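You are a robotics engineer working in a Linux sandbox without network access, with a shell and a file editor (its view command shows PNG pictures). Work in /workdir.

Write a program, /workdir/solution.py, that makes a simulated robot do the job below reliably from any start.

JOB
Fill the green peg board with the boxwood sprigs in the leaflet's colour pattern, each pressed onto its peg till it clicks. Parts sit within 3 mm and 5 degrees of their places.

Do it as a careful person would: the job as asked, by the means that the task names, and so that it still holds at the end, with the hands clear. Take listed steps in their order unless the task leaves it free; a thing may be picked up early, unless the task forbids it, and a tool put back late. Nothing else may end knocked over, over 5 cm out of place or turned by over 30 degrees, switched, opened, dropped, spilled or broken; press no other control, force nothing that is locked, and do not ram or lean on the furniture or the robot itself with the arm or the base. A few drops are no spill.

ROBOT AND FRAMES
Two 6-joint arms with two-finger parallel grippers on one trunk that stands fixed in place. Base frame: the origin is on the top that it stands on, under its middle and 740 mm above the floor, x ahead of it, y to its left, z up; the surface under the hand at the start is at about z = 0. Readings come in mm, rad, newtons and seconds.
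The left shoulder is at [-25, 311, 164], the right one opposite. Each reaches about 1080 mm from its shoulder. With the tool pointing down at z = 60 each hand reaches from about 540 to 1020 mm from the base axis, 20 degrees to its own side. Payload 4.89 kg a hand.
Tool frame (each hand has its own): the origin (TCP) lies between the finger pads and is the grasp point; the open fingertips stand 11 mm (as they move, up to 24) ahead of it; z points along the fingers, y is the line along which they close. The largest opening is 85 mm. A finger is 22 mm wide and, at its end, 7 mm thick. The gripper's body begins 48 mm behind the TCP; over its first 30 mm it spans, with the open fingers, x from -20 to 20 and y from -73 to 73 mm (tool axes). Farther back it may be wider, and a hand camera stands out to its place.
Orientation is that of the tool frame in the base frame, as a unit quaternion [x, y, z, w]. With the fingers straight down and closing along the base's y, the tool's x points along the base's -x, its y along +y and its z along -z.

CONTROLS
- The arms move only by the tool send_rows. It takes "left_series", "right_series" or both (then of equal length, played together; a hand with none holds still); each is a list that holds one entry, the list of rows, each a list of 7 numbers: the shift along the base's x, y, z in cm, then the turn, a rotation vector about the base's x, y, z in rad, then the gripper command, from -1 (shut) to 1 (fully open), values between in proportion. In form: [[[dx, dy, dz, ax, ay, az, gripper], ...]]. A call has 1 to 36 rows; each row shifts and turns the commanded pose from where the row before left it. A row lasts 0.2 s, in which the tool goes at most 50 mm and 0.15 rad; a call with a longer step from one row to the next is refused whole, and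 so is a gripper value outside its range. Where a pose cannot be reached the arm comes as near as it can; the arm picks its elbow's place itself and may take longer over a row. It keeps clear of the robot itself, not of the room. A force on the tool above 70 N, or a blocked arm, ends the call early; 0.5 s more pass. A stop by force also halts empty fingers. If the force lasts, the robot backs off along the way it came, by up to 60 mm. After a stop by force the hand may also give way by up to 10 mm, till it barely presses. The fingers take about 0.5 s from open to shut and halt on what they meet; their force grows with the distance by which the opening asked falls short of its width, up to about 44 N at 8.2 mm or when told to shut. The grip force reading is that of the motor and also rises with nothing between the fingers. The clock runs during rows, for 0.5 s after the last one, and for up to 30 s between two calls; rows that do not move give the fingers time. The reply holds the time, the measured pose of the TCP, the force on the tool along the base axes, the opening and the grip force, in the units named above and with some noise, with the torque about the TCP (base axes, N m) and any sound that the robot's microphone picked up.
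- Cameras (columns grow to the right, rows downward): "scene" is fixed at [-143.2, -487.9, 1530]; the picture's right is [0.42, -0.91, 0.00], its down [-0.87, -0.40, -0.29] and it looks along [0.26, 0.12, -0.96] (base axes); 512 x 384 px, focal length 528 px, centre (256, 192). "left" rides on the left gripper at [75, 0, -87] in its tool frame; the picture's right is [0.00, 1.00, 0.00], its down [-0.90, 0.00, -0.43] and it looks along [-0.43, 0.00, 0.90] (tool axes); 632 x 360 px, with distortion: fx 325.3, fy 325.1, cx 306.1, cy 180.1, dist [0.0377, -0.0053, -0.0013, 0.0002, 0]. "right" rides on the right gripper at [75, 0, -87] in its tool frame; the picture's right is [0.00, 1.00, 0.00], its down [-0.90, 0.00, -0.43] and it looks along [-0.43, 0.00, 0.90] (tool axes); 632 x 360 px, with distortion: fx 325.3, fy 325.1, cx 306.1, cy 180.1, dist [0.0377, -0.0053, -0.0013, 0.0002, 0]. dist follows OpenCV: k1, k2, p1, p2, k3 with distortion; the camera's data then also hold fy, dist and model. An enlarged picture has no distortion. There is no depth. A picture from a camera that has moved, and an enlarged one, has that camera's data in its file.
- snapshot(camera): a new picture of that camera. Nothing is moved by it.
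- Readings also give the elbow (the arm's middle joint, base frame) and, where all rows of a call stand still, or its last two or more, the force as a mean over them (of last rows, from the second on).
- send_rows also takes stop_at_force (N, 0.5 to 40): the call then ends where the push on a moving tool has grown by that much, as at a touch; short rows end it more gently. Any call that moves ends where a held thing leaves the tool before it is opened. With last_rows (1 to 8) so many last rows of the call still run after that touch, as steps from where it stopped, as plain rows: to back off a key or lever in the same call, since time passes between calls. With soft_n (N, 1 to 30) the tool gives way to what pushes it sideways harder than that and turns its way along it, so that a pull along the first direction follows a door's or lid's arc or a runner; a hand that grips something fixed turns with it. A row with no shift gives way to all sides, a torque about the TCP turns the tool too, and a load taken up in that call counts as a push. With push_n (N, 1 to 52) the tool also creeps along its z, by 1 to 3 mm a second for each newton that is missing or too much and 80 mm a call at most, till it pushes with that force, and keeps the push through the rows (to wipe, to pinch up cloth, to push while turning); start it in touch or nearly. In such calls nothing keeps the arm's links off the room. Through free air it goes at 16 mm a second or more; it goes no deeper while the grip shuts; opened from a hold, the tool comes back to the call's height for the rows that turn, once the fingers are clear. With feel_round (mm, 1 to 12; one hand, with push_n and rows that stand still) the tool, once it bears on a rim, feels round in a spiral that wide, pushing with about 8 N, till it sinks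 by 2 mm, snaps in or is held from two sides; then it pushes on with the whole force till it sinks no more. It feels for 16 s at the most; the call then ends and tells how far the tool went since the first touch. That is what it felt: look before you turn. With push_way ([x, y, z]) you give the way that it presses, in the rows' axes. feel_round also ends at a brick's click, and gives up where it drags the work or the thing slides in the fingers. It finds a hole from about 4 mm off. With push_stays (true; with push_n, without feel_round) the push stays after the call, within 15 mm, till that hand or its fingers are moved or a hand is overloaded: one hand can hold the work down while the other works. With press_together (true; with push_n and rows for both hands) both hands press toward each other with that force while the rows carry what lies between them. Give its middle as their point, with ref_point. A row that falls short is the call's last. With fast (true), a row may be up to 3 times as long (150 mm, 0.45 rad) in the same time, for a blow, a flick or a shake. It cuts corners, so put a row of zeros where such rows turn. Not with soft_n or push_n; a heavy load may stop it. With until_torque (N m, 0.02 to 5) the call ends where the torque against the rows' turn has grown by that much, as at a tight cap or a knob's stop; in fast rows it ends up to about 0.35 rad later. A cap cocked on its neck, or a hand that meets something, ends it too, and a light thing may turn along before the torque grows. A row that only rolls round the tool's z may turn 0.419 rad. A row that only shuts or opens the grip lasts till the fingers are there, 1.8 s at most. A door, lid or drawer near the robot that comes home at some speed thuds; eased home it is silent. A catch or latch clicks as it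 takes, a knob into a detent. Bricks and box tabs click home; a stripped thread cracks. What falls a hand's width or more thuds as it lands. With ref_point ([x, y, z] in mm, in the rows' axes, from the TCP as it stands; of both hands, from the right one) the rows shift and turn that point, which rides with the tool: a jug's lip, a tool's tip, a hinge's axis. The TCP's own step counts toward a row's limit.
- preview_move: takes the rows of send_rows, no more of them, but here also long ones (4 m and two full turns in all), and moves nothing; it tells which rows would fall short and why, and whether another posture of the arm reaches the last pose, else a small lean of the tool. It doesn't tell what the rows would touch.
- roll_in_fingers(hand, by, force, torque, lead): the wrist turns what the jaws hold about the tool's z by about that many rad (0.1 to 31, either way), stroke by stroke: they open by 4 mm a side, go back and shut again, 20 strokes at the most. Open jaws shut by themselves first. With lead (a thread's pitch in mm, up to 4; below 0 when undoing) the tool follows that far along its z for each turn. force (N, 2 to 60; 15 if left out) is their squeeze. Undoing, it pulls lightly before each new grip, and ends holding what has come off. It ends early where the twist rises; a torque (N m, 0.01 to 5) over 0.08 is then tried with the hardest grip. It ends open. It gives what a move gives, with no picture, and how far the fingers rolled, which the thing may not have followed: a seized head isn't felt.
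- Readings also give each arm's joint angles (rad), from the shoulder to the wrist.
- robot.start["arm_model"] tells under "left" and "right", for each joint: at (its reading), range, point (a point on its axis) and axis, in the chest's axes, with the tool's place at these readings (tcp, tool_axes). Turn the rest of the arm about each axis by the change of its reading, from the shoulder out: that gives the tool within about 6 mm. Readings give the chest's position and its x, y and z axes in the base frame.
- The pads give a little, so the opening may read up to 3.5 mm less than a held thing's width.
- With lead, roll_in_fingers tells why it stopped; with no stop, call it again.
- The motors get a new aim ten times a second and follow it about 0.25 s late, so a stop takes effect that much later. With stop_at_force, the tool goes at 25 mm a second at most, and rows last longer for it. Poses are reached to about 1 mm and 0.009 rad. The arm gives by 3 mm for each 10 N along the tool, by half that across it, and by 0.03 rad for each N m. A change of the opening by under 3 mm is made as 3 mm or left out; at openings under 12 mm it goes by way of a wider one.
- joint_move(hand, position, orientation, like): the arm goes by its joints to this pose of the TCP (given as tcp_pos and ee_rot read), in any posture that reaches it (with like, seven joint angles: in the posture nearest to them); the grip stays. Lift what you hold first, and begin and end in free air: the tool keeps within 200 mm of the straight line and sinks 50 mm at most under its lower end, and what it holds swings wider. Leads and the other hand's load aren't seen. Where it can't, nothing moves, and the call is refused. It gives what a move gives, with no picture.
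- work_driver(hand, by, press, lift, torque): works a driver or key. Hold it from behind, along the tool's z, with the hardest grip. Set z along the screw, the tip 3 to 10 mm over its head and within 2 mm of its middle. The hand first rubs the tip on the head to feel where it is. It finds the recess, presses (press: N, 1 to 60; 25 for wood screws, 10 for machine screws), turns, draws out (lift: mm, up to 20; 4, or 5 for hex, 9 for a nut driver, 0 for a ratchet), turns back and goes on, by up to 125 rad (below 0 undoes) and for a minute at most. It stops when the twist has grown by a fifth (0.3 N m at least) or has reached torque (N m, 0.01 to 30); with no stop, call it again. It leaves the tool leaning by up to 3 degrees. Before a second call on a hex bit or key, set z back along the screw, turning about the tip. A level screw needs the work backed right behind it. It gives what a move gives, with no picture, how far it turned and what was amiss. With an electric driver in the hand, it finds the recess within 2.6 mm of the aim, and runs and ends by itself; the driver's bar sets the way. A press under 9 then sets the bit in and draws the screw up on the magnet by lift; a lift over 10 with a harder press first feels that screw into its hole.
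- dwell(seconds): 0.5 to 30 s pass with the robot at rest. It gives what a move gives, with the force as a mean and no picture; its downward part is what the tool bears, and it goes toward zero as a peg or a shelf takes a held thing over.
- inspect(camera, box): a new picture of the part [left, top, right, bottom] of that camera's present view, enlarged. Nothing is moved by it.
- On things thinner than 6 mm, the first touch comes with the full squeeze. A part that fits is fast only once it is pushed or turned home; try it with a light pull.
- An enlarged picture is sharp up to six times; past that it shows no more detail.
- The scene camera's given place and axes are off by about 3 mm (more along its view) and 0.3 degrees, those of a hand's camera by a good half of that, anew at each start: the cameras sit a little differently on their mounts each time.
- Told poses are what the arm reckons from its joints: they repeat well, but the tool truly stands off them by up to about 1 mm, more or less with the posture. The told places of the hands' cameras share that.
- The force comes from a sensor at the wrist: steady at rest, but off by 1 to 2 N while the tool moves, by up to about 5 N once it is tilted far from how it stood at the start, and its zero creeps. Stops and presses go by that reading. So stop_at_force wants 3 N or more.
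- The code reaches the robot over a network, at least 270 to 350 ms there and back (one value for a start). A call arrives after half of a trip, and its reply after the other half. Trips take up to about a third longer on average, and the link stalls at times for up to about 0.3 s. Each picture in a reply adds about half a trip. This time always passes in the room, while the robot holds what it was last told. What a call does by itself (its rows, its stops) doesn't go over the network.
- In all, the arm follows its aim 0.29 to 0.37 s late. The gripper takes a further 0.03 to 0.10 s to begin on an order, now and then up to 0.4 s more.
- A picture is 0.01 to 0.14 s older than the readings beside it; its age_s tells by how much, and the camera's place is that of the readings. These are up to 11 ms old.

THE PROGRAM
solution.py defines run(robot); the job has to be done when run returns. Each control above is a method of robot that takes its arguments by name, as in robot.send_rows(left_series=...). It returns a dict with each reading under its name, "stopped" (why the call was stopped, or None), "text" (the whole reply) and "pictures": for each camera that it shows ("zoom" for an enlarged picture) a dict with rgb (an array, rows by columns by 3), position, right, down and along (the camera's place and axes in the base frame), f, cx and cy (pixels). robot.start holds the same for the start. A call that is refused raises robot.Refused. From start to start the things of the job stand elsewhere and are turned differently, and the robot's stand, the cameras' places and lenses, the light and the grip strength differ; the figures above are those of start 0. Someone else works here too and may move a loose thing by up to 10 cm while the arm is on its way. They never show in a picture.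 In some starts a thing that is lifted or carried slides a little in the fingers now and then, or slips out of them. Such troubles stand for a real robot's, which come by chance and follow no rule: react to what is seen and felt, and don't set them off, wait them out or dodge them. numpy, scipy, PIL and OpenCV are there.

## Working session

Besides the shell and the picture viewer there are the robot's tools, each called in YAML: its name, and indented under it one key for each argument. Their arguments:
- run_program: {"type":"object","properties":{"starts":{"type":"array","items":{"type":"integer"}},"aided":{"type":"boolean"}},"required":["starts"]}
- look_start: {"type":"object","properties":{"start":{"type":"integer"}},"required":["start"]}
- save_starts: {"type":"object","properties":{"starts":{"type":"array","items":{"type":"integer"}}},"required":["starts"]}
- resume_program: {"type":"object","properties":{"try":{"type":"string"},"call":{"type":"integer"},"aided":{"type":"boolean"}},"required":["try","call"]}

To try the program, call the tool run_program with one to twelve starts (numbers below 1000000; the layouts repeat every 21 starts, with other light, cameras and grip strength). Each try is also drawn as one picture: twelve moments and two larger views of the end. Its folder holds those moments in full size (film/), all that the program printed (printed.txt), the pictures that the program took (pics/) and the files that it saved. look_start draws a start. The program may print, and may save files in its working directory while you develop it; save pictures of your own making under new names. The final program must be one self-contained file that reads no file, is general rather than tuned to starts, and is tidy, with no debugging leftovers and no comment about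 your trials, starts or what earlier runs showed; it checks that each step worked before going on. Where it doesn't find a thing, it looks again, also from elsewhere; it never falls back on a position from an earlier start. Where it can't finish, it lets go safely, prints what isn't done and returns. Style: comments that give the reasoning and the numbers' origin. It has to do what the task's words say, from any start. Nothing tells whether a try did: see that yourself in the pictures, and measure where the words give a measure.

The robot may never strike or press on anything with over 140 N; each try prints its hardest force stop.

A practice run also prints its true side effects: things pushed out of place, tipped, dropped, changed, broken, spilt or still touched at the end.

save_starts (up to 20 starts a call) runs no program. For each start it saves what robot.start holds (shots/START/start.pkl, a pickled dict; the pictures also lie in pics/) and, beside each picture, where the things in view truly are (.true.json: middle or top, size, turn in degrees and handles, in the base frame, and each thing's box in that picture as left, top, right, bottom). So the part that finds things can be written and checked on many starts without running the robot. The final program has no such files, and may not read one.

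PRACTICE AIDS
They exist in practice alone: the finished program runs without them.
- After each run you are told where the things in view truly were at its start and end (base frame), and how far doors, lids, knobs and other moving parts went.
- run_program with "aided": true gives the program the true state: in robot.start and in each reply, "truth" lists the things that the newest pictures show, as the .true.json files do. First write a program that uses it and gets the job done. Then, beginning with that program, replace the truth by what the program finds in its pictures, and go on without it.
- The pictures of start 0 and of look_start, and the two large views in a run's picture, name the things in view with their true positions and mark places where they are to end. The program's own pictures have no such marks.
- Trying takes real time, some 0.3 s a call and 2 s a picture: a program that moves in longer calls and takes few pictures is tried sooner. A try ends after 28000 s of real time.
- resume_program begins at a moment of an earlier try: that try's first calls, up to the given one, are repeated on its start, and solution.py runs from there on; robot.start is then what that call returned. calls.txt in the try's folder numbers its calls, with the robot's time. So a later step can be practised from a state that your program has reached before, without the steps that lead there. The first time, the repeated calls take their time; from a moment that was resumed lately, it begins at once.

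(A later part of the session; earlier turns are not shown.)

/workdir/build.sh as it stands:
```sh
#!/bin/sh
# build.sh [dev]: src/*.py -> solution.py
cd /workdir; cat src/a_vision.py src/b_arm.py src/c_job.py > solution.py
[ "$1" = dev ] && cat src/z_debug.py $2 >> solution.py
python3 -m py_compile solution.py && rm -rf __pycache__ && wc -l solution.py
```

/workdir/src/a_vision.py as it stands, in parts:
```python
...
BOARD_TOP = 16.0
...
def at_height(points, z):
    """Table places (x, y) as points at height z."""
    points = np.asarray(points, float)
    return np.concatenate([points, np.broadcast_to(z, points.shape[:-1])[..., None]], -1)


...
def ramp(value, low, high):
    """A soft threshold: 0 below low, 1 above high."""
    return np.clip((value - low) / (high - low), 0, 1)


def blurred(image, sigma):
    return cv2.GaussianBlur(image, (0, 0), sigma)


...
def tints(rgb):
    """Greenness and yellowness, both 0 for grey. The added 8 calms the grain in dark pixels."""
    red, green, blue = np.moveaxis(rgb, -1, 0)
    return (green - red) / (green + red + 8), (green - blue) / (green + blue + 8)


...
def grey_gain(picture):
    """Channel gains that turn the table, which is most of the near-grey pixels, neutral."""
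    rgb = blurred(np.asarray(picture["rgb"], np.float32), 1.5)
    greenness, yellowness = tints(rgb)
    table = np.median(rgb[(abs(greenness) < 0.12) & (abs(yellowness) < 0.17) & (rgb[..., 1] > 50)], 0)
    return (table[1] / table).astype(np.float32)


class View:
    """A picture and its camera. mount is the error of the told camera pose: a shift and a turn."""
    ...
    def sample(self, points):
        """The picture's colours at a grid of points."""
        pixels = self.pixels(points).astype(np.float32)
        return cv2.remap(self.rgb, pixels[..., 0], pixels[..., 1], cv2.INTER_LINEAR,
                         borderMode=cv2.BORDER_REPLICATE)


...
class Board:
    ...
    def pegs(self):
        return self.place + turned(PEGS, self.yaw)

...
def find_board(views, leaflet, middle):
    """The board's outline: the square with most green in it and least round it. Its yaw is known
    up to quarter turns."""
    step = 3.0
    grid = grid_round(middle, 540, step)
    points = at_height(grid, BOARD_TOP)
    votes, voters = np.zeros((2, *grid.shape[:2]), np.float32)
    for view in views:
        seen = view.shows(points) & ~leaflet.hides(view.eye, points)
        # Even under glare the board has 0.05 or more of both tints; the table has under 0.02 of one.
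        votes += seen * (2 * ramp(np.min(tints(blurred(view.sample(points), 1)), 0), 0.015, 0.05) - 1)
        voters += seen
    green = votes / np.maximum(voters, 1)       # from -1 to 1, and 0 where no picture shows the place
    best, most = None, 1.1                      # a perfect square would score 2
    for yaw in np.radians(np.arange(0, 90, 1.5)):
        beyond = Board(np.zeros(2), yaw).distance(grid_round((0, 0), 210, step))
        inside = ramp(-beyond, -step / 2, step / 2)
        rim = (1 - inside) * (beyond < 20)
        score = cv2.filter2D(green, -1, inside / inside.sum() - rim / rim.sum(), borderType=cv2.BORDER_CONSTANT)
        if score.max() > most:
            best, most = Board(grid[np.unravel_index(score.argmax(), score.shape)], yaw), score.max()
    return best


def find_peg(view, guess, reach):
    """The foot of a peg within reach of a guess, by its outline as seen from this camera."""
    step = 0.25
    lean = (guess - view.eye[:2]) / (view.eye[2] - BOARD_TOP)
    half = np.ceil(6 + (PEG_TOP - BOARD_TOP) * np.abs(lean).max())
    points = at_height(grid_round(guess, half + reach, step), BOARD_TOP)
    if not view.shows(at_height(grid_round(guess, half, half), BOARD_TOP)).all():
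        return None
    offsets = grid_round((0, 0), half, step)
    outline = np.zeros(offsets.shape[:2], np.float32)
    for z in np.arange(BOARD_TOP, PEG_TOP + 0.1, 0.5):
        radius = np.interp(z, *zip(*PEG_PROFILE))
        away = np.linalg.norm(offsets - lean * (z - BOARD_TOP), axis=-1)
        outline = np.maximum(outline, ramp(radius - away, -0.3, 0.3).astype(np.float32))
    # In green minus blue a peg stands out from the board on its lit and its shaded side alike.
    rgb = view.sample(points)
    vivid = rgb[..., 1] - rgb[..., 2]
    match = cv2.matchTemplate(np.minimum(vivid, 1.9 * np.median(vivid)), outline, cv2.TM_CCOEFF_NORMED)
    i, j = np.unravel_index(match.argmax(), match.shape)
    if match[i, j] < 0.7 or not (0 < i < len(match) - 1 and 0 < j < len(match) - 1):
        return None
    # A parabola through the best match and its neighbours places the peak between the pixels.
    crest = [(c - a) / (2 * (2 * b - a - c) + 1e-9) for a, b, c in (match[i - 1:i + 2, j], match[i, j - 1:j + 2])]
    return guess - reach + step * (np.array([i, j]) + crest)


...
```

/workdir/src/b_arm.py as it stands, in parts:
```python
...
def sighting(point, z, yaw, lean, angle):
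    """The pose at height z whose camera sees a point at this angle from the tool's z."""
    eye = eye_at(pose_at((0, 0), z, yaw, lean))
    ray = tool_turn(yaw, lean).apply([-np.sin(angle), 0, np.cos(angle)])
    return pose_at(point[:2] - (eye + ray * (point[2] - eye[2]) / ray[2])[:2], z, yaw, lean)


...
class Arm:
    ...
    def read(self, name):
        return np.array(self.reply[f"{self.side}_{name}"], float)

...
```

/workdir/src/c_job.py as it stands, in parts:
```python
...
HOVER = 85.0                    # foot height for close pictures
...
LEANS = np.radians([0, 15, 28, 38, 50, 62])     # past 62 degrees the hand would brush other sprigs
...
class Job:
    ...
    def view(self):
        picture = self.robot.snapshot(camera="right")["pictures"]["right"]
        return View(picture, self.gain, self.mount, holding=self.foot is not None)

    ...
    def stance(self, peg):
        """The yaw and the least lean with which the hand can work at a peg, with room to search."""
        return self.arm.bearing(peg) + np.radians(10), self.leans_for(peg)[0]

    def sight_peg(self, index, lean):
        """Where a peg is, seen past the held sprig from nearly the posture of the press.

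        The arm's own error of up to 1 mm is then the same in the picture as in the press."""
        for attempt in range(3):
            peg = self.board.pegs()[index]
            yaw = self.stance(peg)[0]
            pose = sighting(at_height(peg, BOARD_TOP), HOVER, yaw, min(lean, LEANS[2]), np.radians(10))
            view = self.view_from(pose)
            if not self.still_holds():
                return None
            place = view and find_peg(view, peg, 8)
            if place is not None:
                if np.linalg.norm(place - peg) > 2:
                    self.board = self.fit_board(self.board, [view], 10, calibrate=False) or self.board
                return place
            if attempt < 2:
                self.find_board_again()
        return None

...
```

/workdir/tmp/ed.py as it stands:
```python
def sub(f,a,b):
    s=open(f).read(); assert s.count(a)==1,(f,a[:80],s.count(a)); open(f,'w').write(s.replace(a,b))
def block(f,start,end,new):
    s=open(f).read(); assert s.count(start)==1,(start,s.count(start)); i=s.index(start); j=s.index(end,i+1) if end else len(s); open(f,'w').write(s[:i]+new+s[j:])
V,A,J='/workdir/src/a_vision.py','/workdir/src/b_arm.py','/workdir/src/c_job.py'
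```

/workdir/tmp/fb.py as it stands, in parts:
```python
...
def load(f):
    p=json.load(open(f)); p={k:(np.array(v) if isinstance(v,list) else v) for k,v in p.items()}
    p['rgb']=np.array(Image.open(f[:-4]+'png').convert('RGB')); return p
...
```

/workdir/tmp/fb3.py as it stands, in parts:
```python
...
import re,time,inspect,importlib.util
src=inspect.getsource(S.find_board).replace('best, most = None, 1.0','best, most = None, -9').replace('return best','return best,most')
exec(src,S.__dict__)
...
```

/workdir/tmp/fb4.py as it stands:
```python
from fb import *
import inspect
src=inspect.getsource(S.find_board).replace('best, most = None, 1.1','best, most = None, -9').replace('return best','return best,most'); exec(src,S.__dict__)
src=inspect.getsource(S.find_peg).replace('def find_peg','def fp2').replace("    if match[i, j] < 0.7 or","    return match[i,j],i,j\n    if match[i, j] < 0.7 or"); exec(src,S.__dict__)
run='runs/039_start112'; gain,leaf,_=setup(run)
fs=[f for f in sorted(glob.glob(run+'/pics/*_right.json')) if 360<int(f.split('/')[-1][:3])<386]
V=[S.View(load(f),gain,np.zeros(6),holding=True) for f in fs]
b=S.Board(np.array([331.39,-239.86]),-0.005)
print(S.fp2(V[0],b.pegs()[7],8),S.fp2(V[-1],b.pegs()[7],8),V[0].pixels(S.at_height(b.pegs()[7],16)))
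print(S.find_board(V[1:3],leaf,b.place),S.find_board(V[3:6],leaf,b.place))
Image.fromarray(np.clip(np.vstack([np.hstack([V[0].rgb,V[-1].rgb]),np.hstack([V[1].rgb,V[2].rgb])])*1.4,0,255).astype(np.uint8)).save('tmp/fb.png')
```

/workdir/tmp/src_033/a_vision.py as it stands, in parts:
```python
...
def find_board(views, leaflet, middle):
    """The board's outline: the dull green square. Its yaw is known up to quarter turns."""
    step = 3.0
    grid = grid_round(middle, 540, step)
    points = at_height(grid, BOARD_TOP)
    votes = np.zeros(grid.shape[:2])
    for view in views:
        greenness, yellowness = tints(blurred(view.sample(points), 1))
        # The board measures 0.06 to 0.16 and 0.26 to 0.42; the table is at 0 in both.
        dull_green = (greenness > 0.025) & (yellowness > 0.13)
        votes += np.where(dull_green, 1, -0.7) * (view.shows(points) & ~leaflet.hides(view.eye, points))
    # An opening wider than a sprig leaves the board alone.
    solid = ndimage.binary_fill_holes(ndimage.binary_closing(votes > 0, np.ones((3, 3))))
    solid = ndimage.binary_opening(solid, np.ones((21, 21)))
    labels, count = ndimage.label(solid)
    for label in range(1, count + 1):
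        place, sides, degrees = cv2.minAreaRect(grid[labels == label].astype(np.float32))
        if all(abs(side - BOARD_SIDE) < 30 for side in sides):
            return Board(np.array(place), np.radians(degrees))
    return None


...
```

View /workdir/tmp/fb.png

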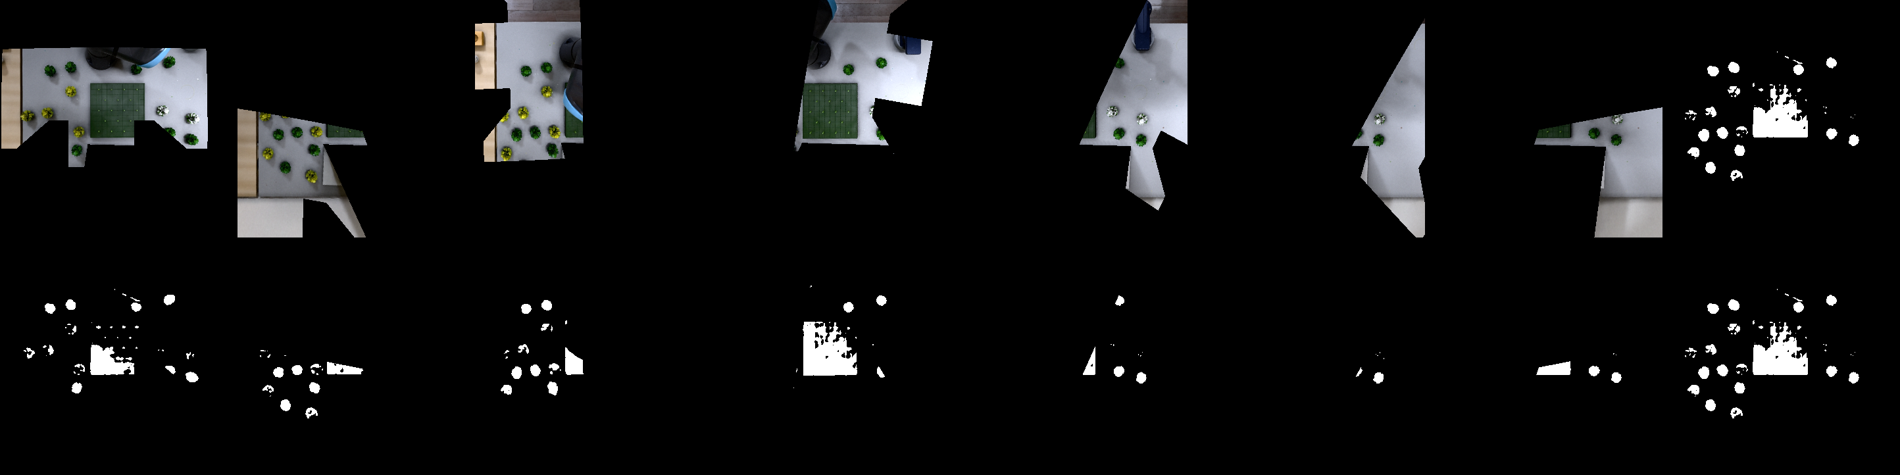

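```bash
cd /workdir; python3 - <<'E'
import re
s=open('tmp/fb4.py').read()
s=s.replace("fs=[f for f in sorted(glob.glob(run+'/pics/*_right.json')) if 360<int(f.split('/')[-1][:3])<386]",
"T=open(run+'/printed.txt').read(); n=T[:T.index('#364 snapshot')].count('snapshot'); fs=sorted(glob.glob(run+'/pics/*_right.json'),key=lambda f:int(f.split('/')[-1].split('_')[0]))[1:][n:n+7]; print(fs)")
open('tmp/fb4.py','w').write(s)
E
PYTHONDONTWRITEBYTECODE=1 python3 tmp/fb4.py
```

```text
['runs/039_start112/pics/411_right.json', 'runs/039_start112/pics/414_right.json', 'runs/039_start112/pics/417_right.json', 'runs/039_start112/pics/420_right.json', 'runs/039_start112/pics/424_right.json', 'runs/039_start112/pics/427_right.json', 'runs/039_start112/pics/430_right.json']
(np.float32(0.6752857), np.int64(27), np.int64(37)) (np.float32(0.7922976), np.int64(29), np.int64(37)) [304.59071375  89.83640772]
(Board(place=array([ 331.39, -239.86]), yaw=np.float64(0.0)), np.float32(1.007192)) (Board(place=array([ 331.39, -239.86]), yaw=np.float64(0.0)), np.float32(1.2858353))
```

View /workdir/tmp/fb.png

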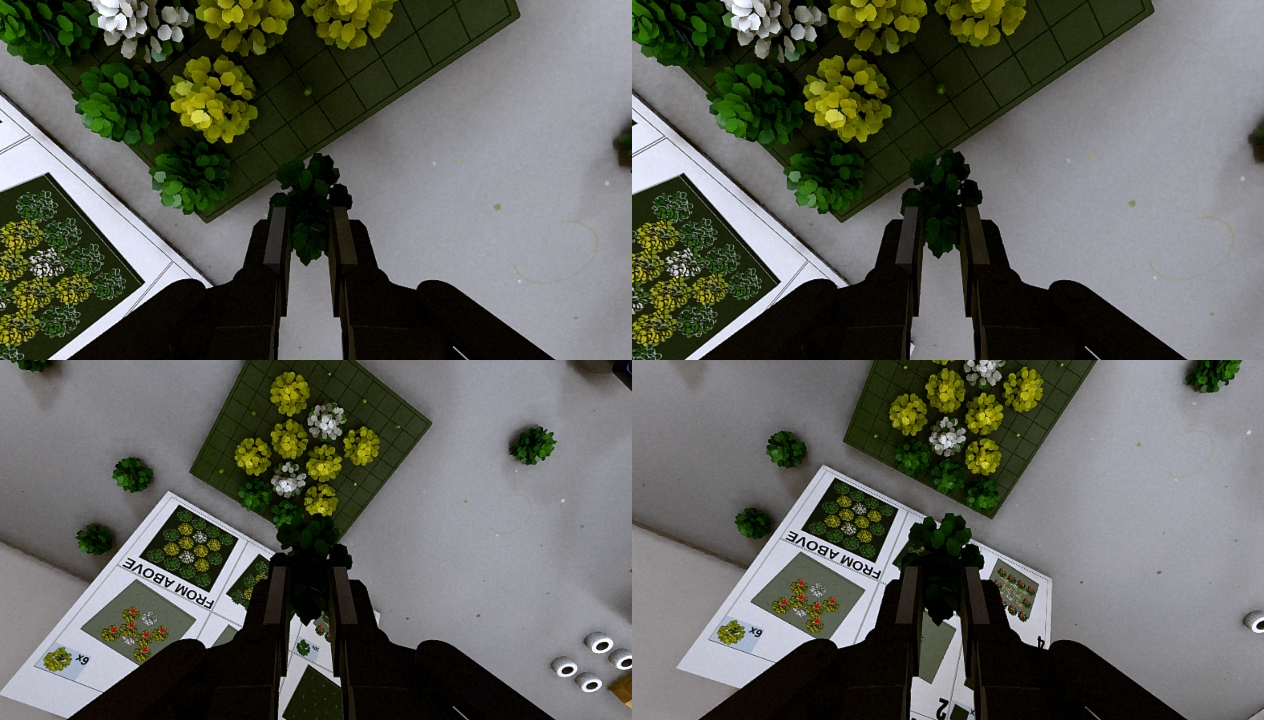

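```bash
cd /workdir; cat > tmp/pm.py <<'E'
from fb import *
import inspect,re
src=inspect.getsource(S.find_peg).replace('def find_peg','def fp2').replace("    if match[i, j] < 0.7 or","    return match[i,j],guess-reach+step*np.array([i,j])\n    if match[i, j] < 0.7 or"); exec(src,S.__dict__)
good=[];bad=[]
for run in sys.argv[1:]:
    L=open(run+'/printed.txt').read().split('\n')
    fs=sorted(glob.glob(run+'/pics/*_right.json'),key=lambda f:int(f.split('/')[-1].split('_')[0]))[1:]
    gain=S.grey_gain(load(fs[0])); n=-1; m=re.search(r'mount \[(.*?)\] \[(.*?)\]','\n'.join(L))
    if not m: continue
    mount=np.r_[np.array(m[1].split(),float),np.radians(np.array(m[2].split(),float))]; g=[]
    for l in L:
        if l.endswith('snapshot'): n+=1
        m=re.search(r'< sight_peg \[(.*?)\]',l)
        if m:
            p=np.array(m[1].split(),float); v=S.View(load(fs[n]),gain,mount,True); r=S.fp2(v,p,8)
            if r: g.append(r[0]); good.append((r[0],run,fs[n][-14:]))
            for d in ((18,0),(0,18),(-18,0),(0,-18)):
                r=S.fp2(v,p+d,8)
                if r and abs(r[1]-p-d).max()<7.9: bad.append(r[0])
good.sort(); print(len(good),[(round(float(a),2),b[9:]) for a,b,c in good[:20]]); print(len(bad),np.percentile(bad,[50,90,95,99,100]).round(2))
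E
PYTHONDONTWRITEBYTECODE=1 python3 tmp/pm.py runs/026_* runs/028_* runs/033_* runs/038_* runs/039_*
```

```text
798 [(0.76, 'start91'), (0.77, 'start69'), (0.77, 'start91'), (0.78, 'start114'), (0.78, 'start91'), (0.78, 'start91'), (0.79, 'start72'), (0.79, 'start72'), (0.79, 'start91'), (0.79, 'start112'), (0.8, 'start112'), (0.8, 'start112'), (0.81, 'start69'), (0.82, 'start103'), (0.82, 'start118'), (0.82, 'start69'), (0.82, 'start118'), (0.83, 'start114'), (0.83, 'start72'), (0.83, 'start67')]
2453 [0.32 0.41 0.44 0.49 0.56]
```

```bash
cd /workdir/tmp; cat > e37.py <<'E'
from ed import *
sub(V,'''        # Even under glare the board has 0.05 or more of both tints; the table has under 0.02 of one.
        votes += seen * (2 * ramp(np.min(tints(blurred(view.sample(points), 1)), 0), 0.015, 0.05) - 1)
''','''        greenness, yellowness = tints(blurred(view.sample(points), 1))
        # Even under glare the board has 0.05 or more of both tints; the table has under 0.02 of one.
        # Yellow leaves count too, since they may already stand on it.
        likeness = np.maximum(ramp(np.minimum(greenness, yellowness), 0.015, 0.05), ramp(yellowness, 0.42, 0.56))
        votes += seen * (2 * likeness - 1)
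''')
sub(V,'''    if match[i, j] < 0.7 or not''','''    # Pegs match by 0.67 or more even in the hand's shadow, the bare board by 0.56 at the most.
    if match[i, j] < 0.6 or not''')
sub(J,'''        The arm's own error of up to 1 mm is then the same in the picture as in the press."""
        for attempt in range(3):
            peg = self.board.pegs()[index]
            yaw = self.stance(peg)[0]
            pose = sighting(at_height(peg, BOARD_TOP), HOVER, yaw, min(lean, LEANS[2]), np.radians(10))
''','''        The arm's own error of up to 1 mm is then the same in the picture as in the press. Later
        looks are taken from higher up and from aside, so that the hand's shadow falls elsewhere."""
        for attempt, (height, turn) in enumerate(((HOVER, 0), (HOVER + 40, 0), (HOVER, -0.25))):
            peg = self.board.pegs()[index]
            yaw = self.stance(peg)[0] + turn
            pose = sighting(at_height(peg, BOARD_TOP), height, yaw, min(lean, LEANS[2]), np.radians(10))
''')
E
python3 e37.py; cd ..; ./build.sh; sed -i "s/best, most = None, 1.0'/best, most = None, 1.1'/" tmp/fb3.py; sed -i 's/match\[i, j\] < 0.7 or/match[i, j] < 0.6 or/g' tmp/fb4.py tmp/pm.py tmp/mg.py; export PYTHONDONTWRITEBYTECODE=1; python3 tmp/fb4.py | tail -1; python3 tmp/fb3.py runs/02[46]_* runs/033_* runs/038_start10[0-3] runs/039_* 2>&1 | sed 's/(old[^)]*)//g'
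```

```text
1400 solution.py
(Board(place=array([ 331.39, -239.86]), yaw=np.float64(0.0)), np.float32(1.3738562)) (Board(place=array([ 331.39, -239.86]), yaw=np.float64(0.0)), np.float32(1.6455557))
024_start44 1.68 [1. 0.] 0.1  | without 0.44 | full 1.42 [3. 0.] -0.3 
024_start47 1.65 [-0. -2.] -0.0  | without 0.49 | full 1.15 [ 24. -36.] 8.2 
026_start63 1.65 [3. 4.] 0.0  | without 0.44 | full 1.83 [3. 0.] 0.6 
026_start65 1.68 [1. 0.] -0.0  | without 0.44 | full 1.74 [ 0. -3.] -0.6 
026_start68 1.76 [-1. -2.] 0.1  | without 0.49 | full 1.73 [0. 0.] -1.5 
026_start70 1.84 [0. 1.] 0.3  | without 0.45 | full 1.80 [0. 0.] 0.3 
033_start75 1.76 [-1. -1.] 0.2  | without 0.43 | full 1.70 [0. 3.] -0.0 
033_start77 1.73 [-2. -1.] 0.1  | without 0.43 | full 1.72 [-3.  0.] 0.1 
033_start78 1.71 [-1. -0.] 0.1  | without 0.43 | full 1.75 [ 0. -3.] -1.1 
033_start79 1.73 [ 1. -1.] -0.1  | without 0.44 | full 1.71 [3. 0.] -0.1 
033_start80 1.74 [-1.  1.] 0.0  | without 0.44 | full 1.74 [3. 0.] 0.7 
033_start81 1.75 [-4. -1.] -0.1  | without 0.44 | full 1.78 [-3.  0.] -0.2 
033_start82 1.78 [ 0. -0.] -0.1  | without 0.44 | full 1.80 [-3. -3.] -0.1 
033_start83 1.77 [-2. -1.] -0.0  | without 0.43 | full 1.70 [0. 0.] 0.2 
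033_start95 1.71 [ 0. -3.] 0.0  | without 0.44 | full 1.74 [0. 0.] -0.0 
033_start97 1.72 [ 1. -3.] 0.1  | without 0.44 | full 1.71 [ 0. -3.] 0.0 
038_start100 1.78 [-3. -1.] -0.0  | without 0.44 | full 1.72 [-3.  3.] -0.0 
038_start101 1.78 [-2.  0.] -0.0  | without 0.44 | full 1.75 [-3.  0.] -0.4 
038_start102 1.72 [ 1. -0.] 0.2  | without 0.44 | full 1.74 [0. 0.] -0.1 
038_start103 1.79 [ 0. -1.] 0.0  | without 0.44 | full 0.37 [ 195. -285.] -1.5 
039_start103 1.79 [-0. -1.] 0.1  | without 0.43 | full 1.84 [0. 0.] -0.3 
039_start111 1.70 [ 0. -2.] -0.1  | without 0.44 | full 1.77 [ 3. -3.] 0.2 
039_start112 1.89 [-1.  0.] 0.4  | without 0.44 | full 1.74 [0. 0.] 0.3 
039_start113 1.72 [-0. -2.] 0.2  | without 0.44 | full 1.65 [3. 0.] 0.0 
039_start114 1.65 [ 0. -2.] -0.1  | without 0.43 | full 1.55 [ 0. -3.] -0.0 
039_start115 1.69 [-2. -0.] 0.2  | without 0.44 | full 1.79 [ 0. -3.] 0.2 
039_start116 1.72 [-2.  0.] 0.1  | without 0.44 | full 1.79 [0. 0.] -0.1 
039_start117 1.78 [-3. -0.] 0.2  | without 0.44 | full 1.77 [0. 0.] 0.2 
039_start118 1.79 [-2. -1.] -0.0  | without 0.44 | full 1.76 [ 0. -3.] 0.2 
039_start119 1.70 [-0. -3.] 0.1  | without 0.44 | full 1.72 [3. 0.] 0.4 
039_start120 1.61 [1. 0.] 0.0  | without 0.44 | full 1.80 [3. 0.] 0.4 
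039_start121 1.66 [-1. -3.] 0.5  | without 0.44 | full 1.68 [3. 0.] -0.7 
```

```bash
cd /workdir/tmp; python3 - <<'E'
from ed import *
sub(V,"best, most = None, 1.1                      #","best, most = None, 1.2                      #")
E
cd ..; sed -i "s/best, most = None, 1.1'/best, most = None, 1.2'/" tmp/fb3.py tmp/fb4.py; F=$(ls runs/026_*/printed.txt runs/028_*/printed.txt runs/033_*/printed.txt runs/038_*/printed.txt runs/039_*/printed.txt); grep -c "look_closely False" $F | grep -v ":0"; echo; grep -c "is_seated False" $F | grep -v ":0"; for c in white yellow green; do grep -h "< look_closely True $c" $F | sed 's/.*s=\([0-9.]*\).*/\1/' | sort -n | head -6 | tr '\n' ' '; echo $c; done; grep -h "< prepare" $F | grep -o "white\[[^]]*\] s=[0-9.]*" | sed 's/.*s=//' | sort -n | head | tr '\n' ' '; grep -h "< prepare" $F | grep -o " n=[0-9]*" | sort | uniq -c; ./build.sh dev
```

```text
runs/026_start70/printed.txt:8

0.86 0.86 0.87 0.87 0.88 0.89 white
0.78 0.88 0.89 0.89 0.91 0.92 yellow
0.56 0.57 0.58 0.60 0.60 0.60 green
0.67 0.70 0.70 0.73 0.77 0.77 0.78 0.82 0.82 0.82       1  n=16
     41  n=18
      2  n=19
1456 solution.py
```

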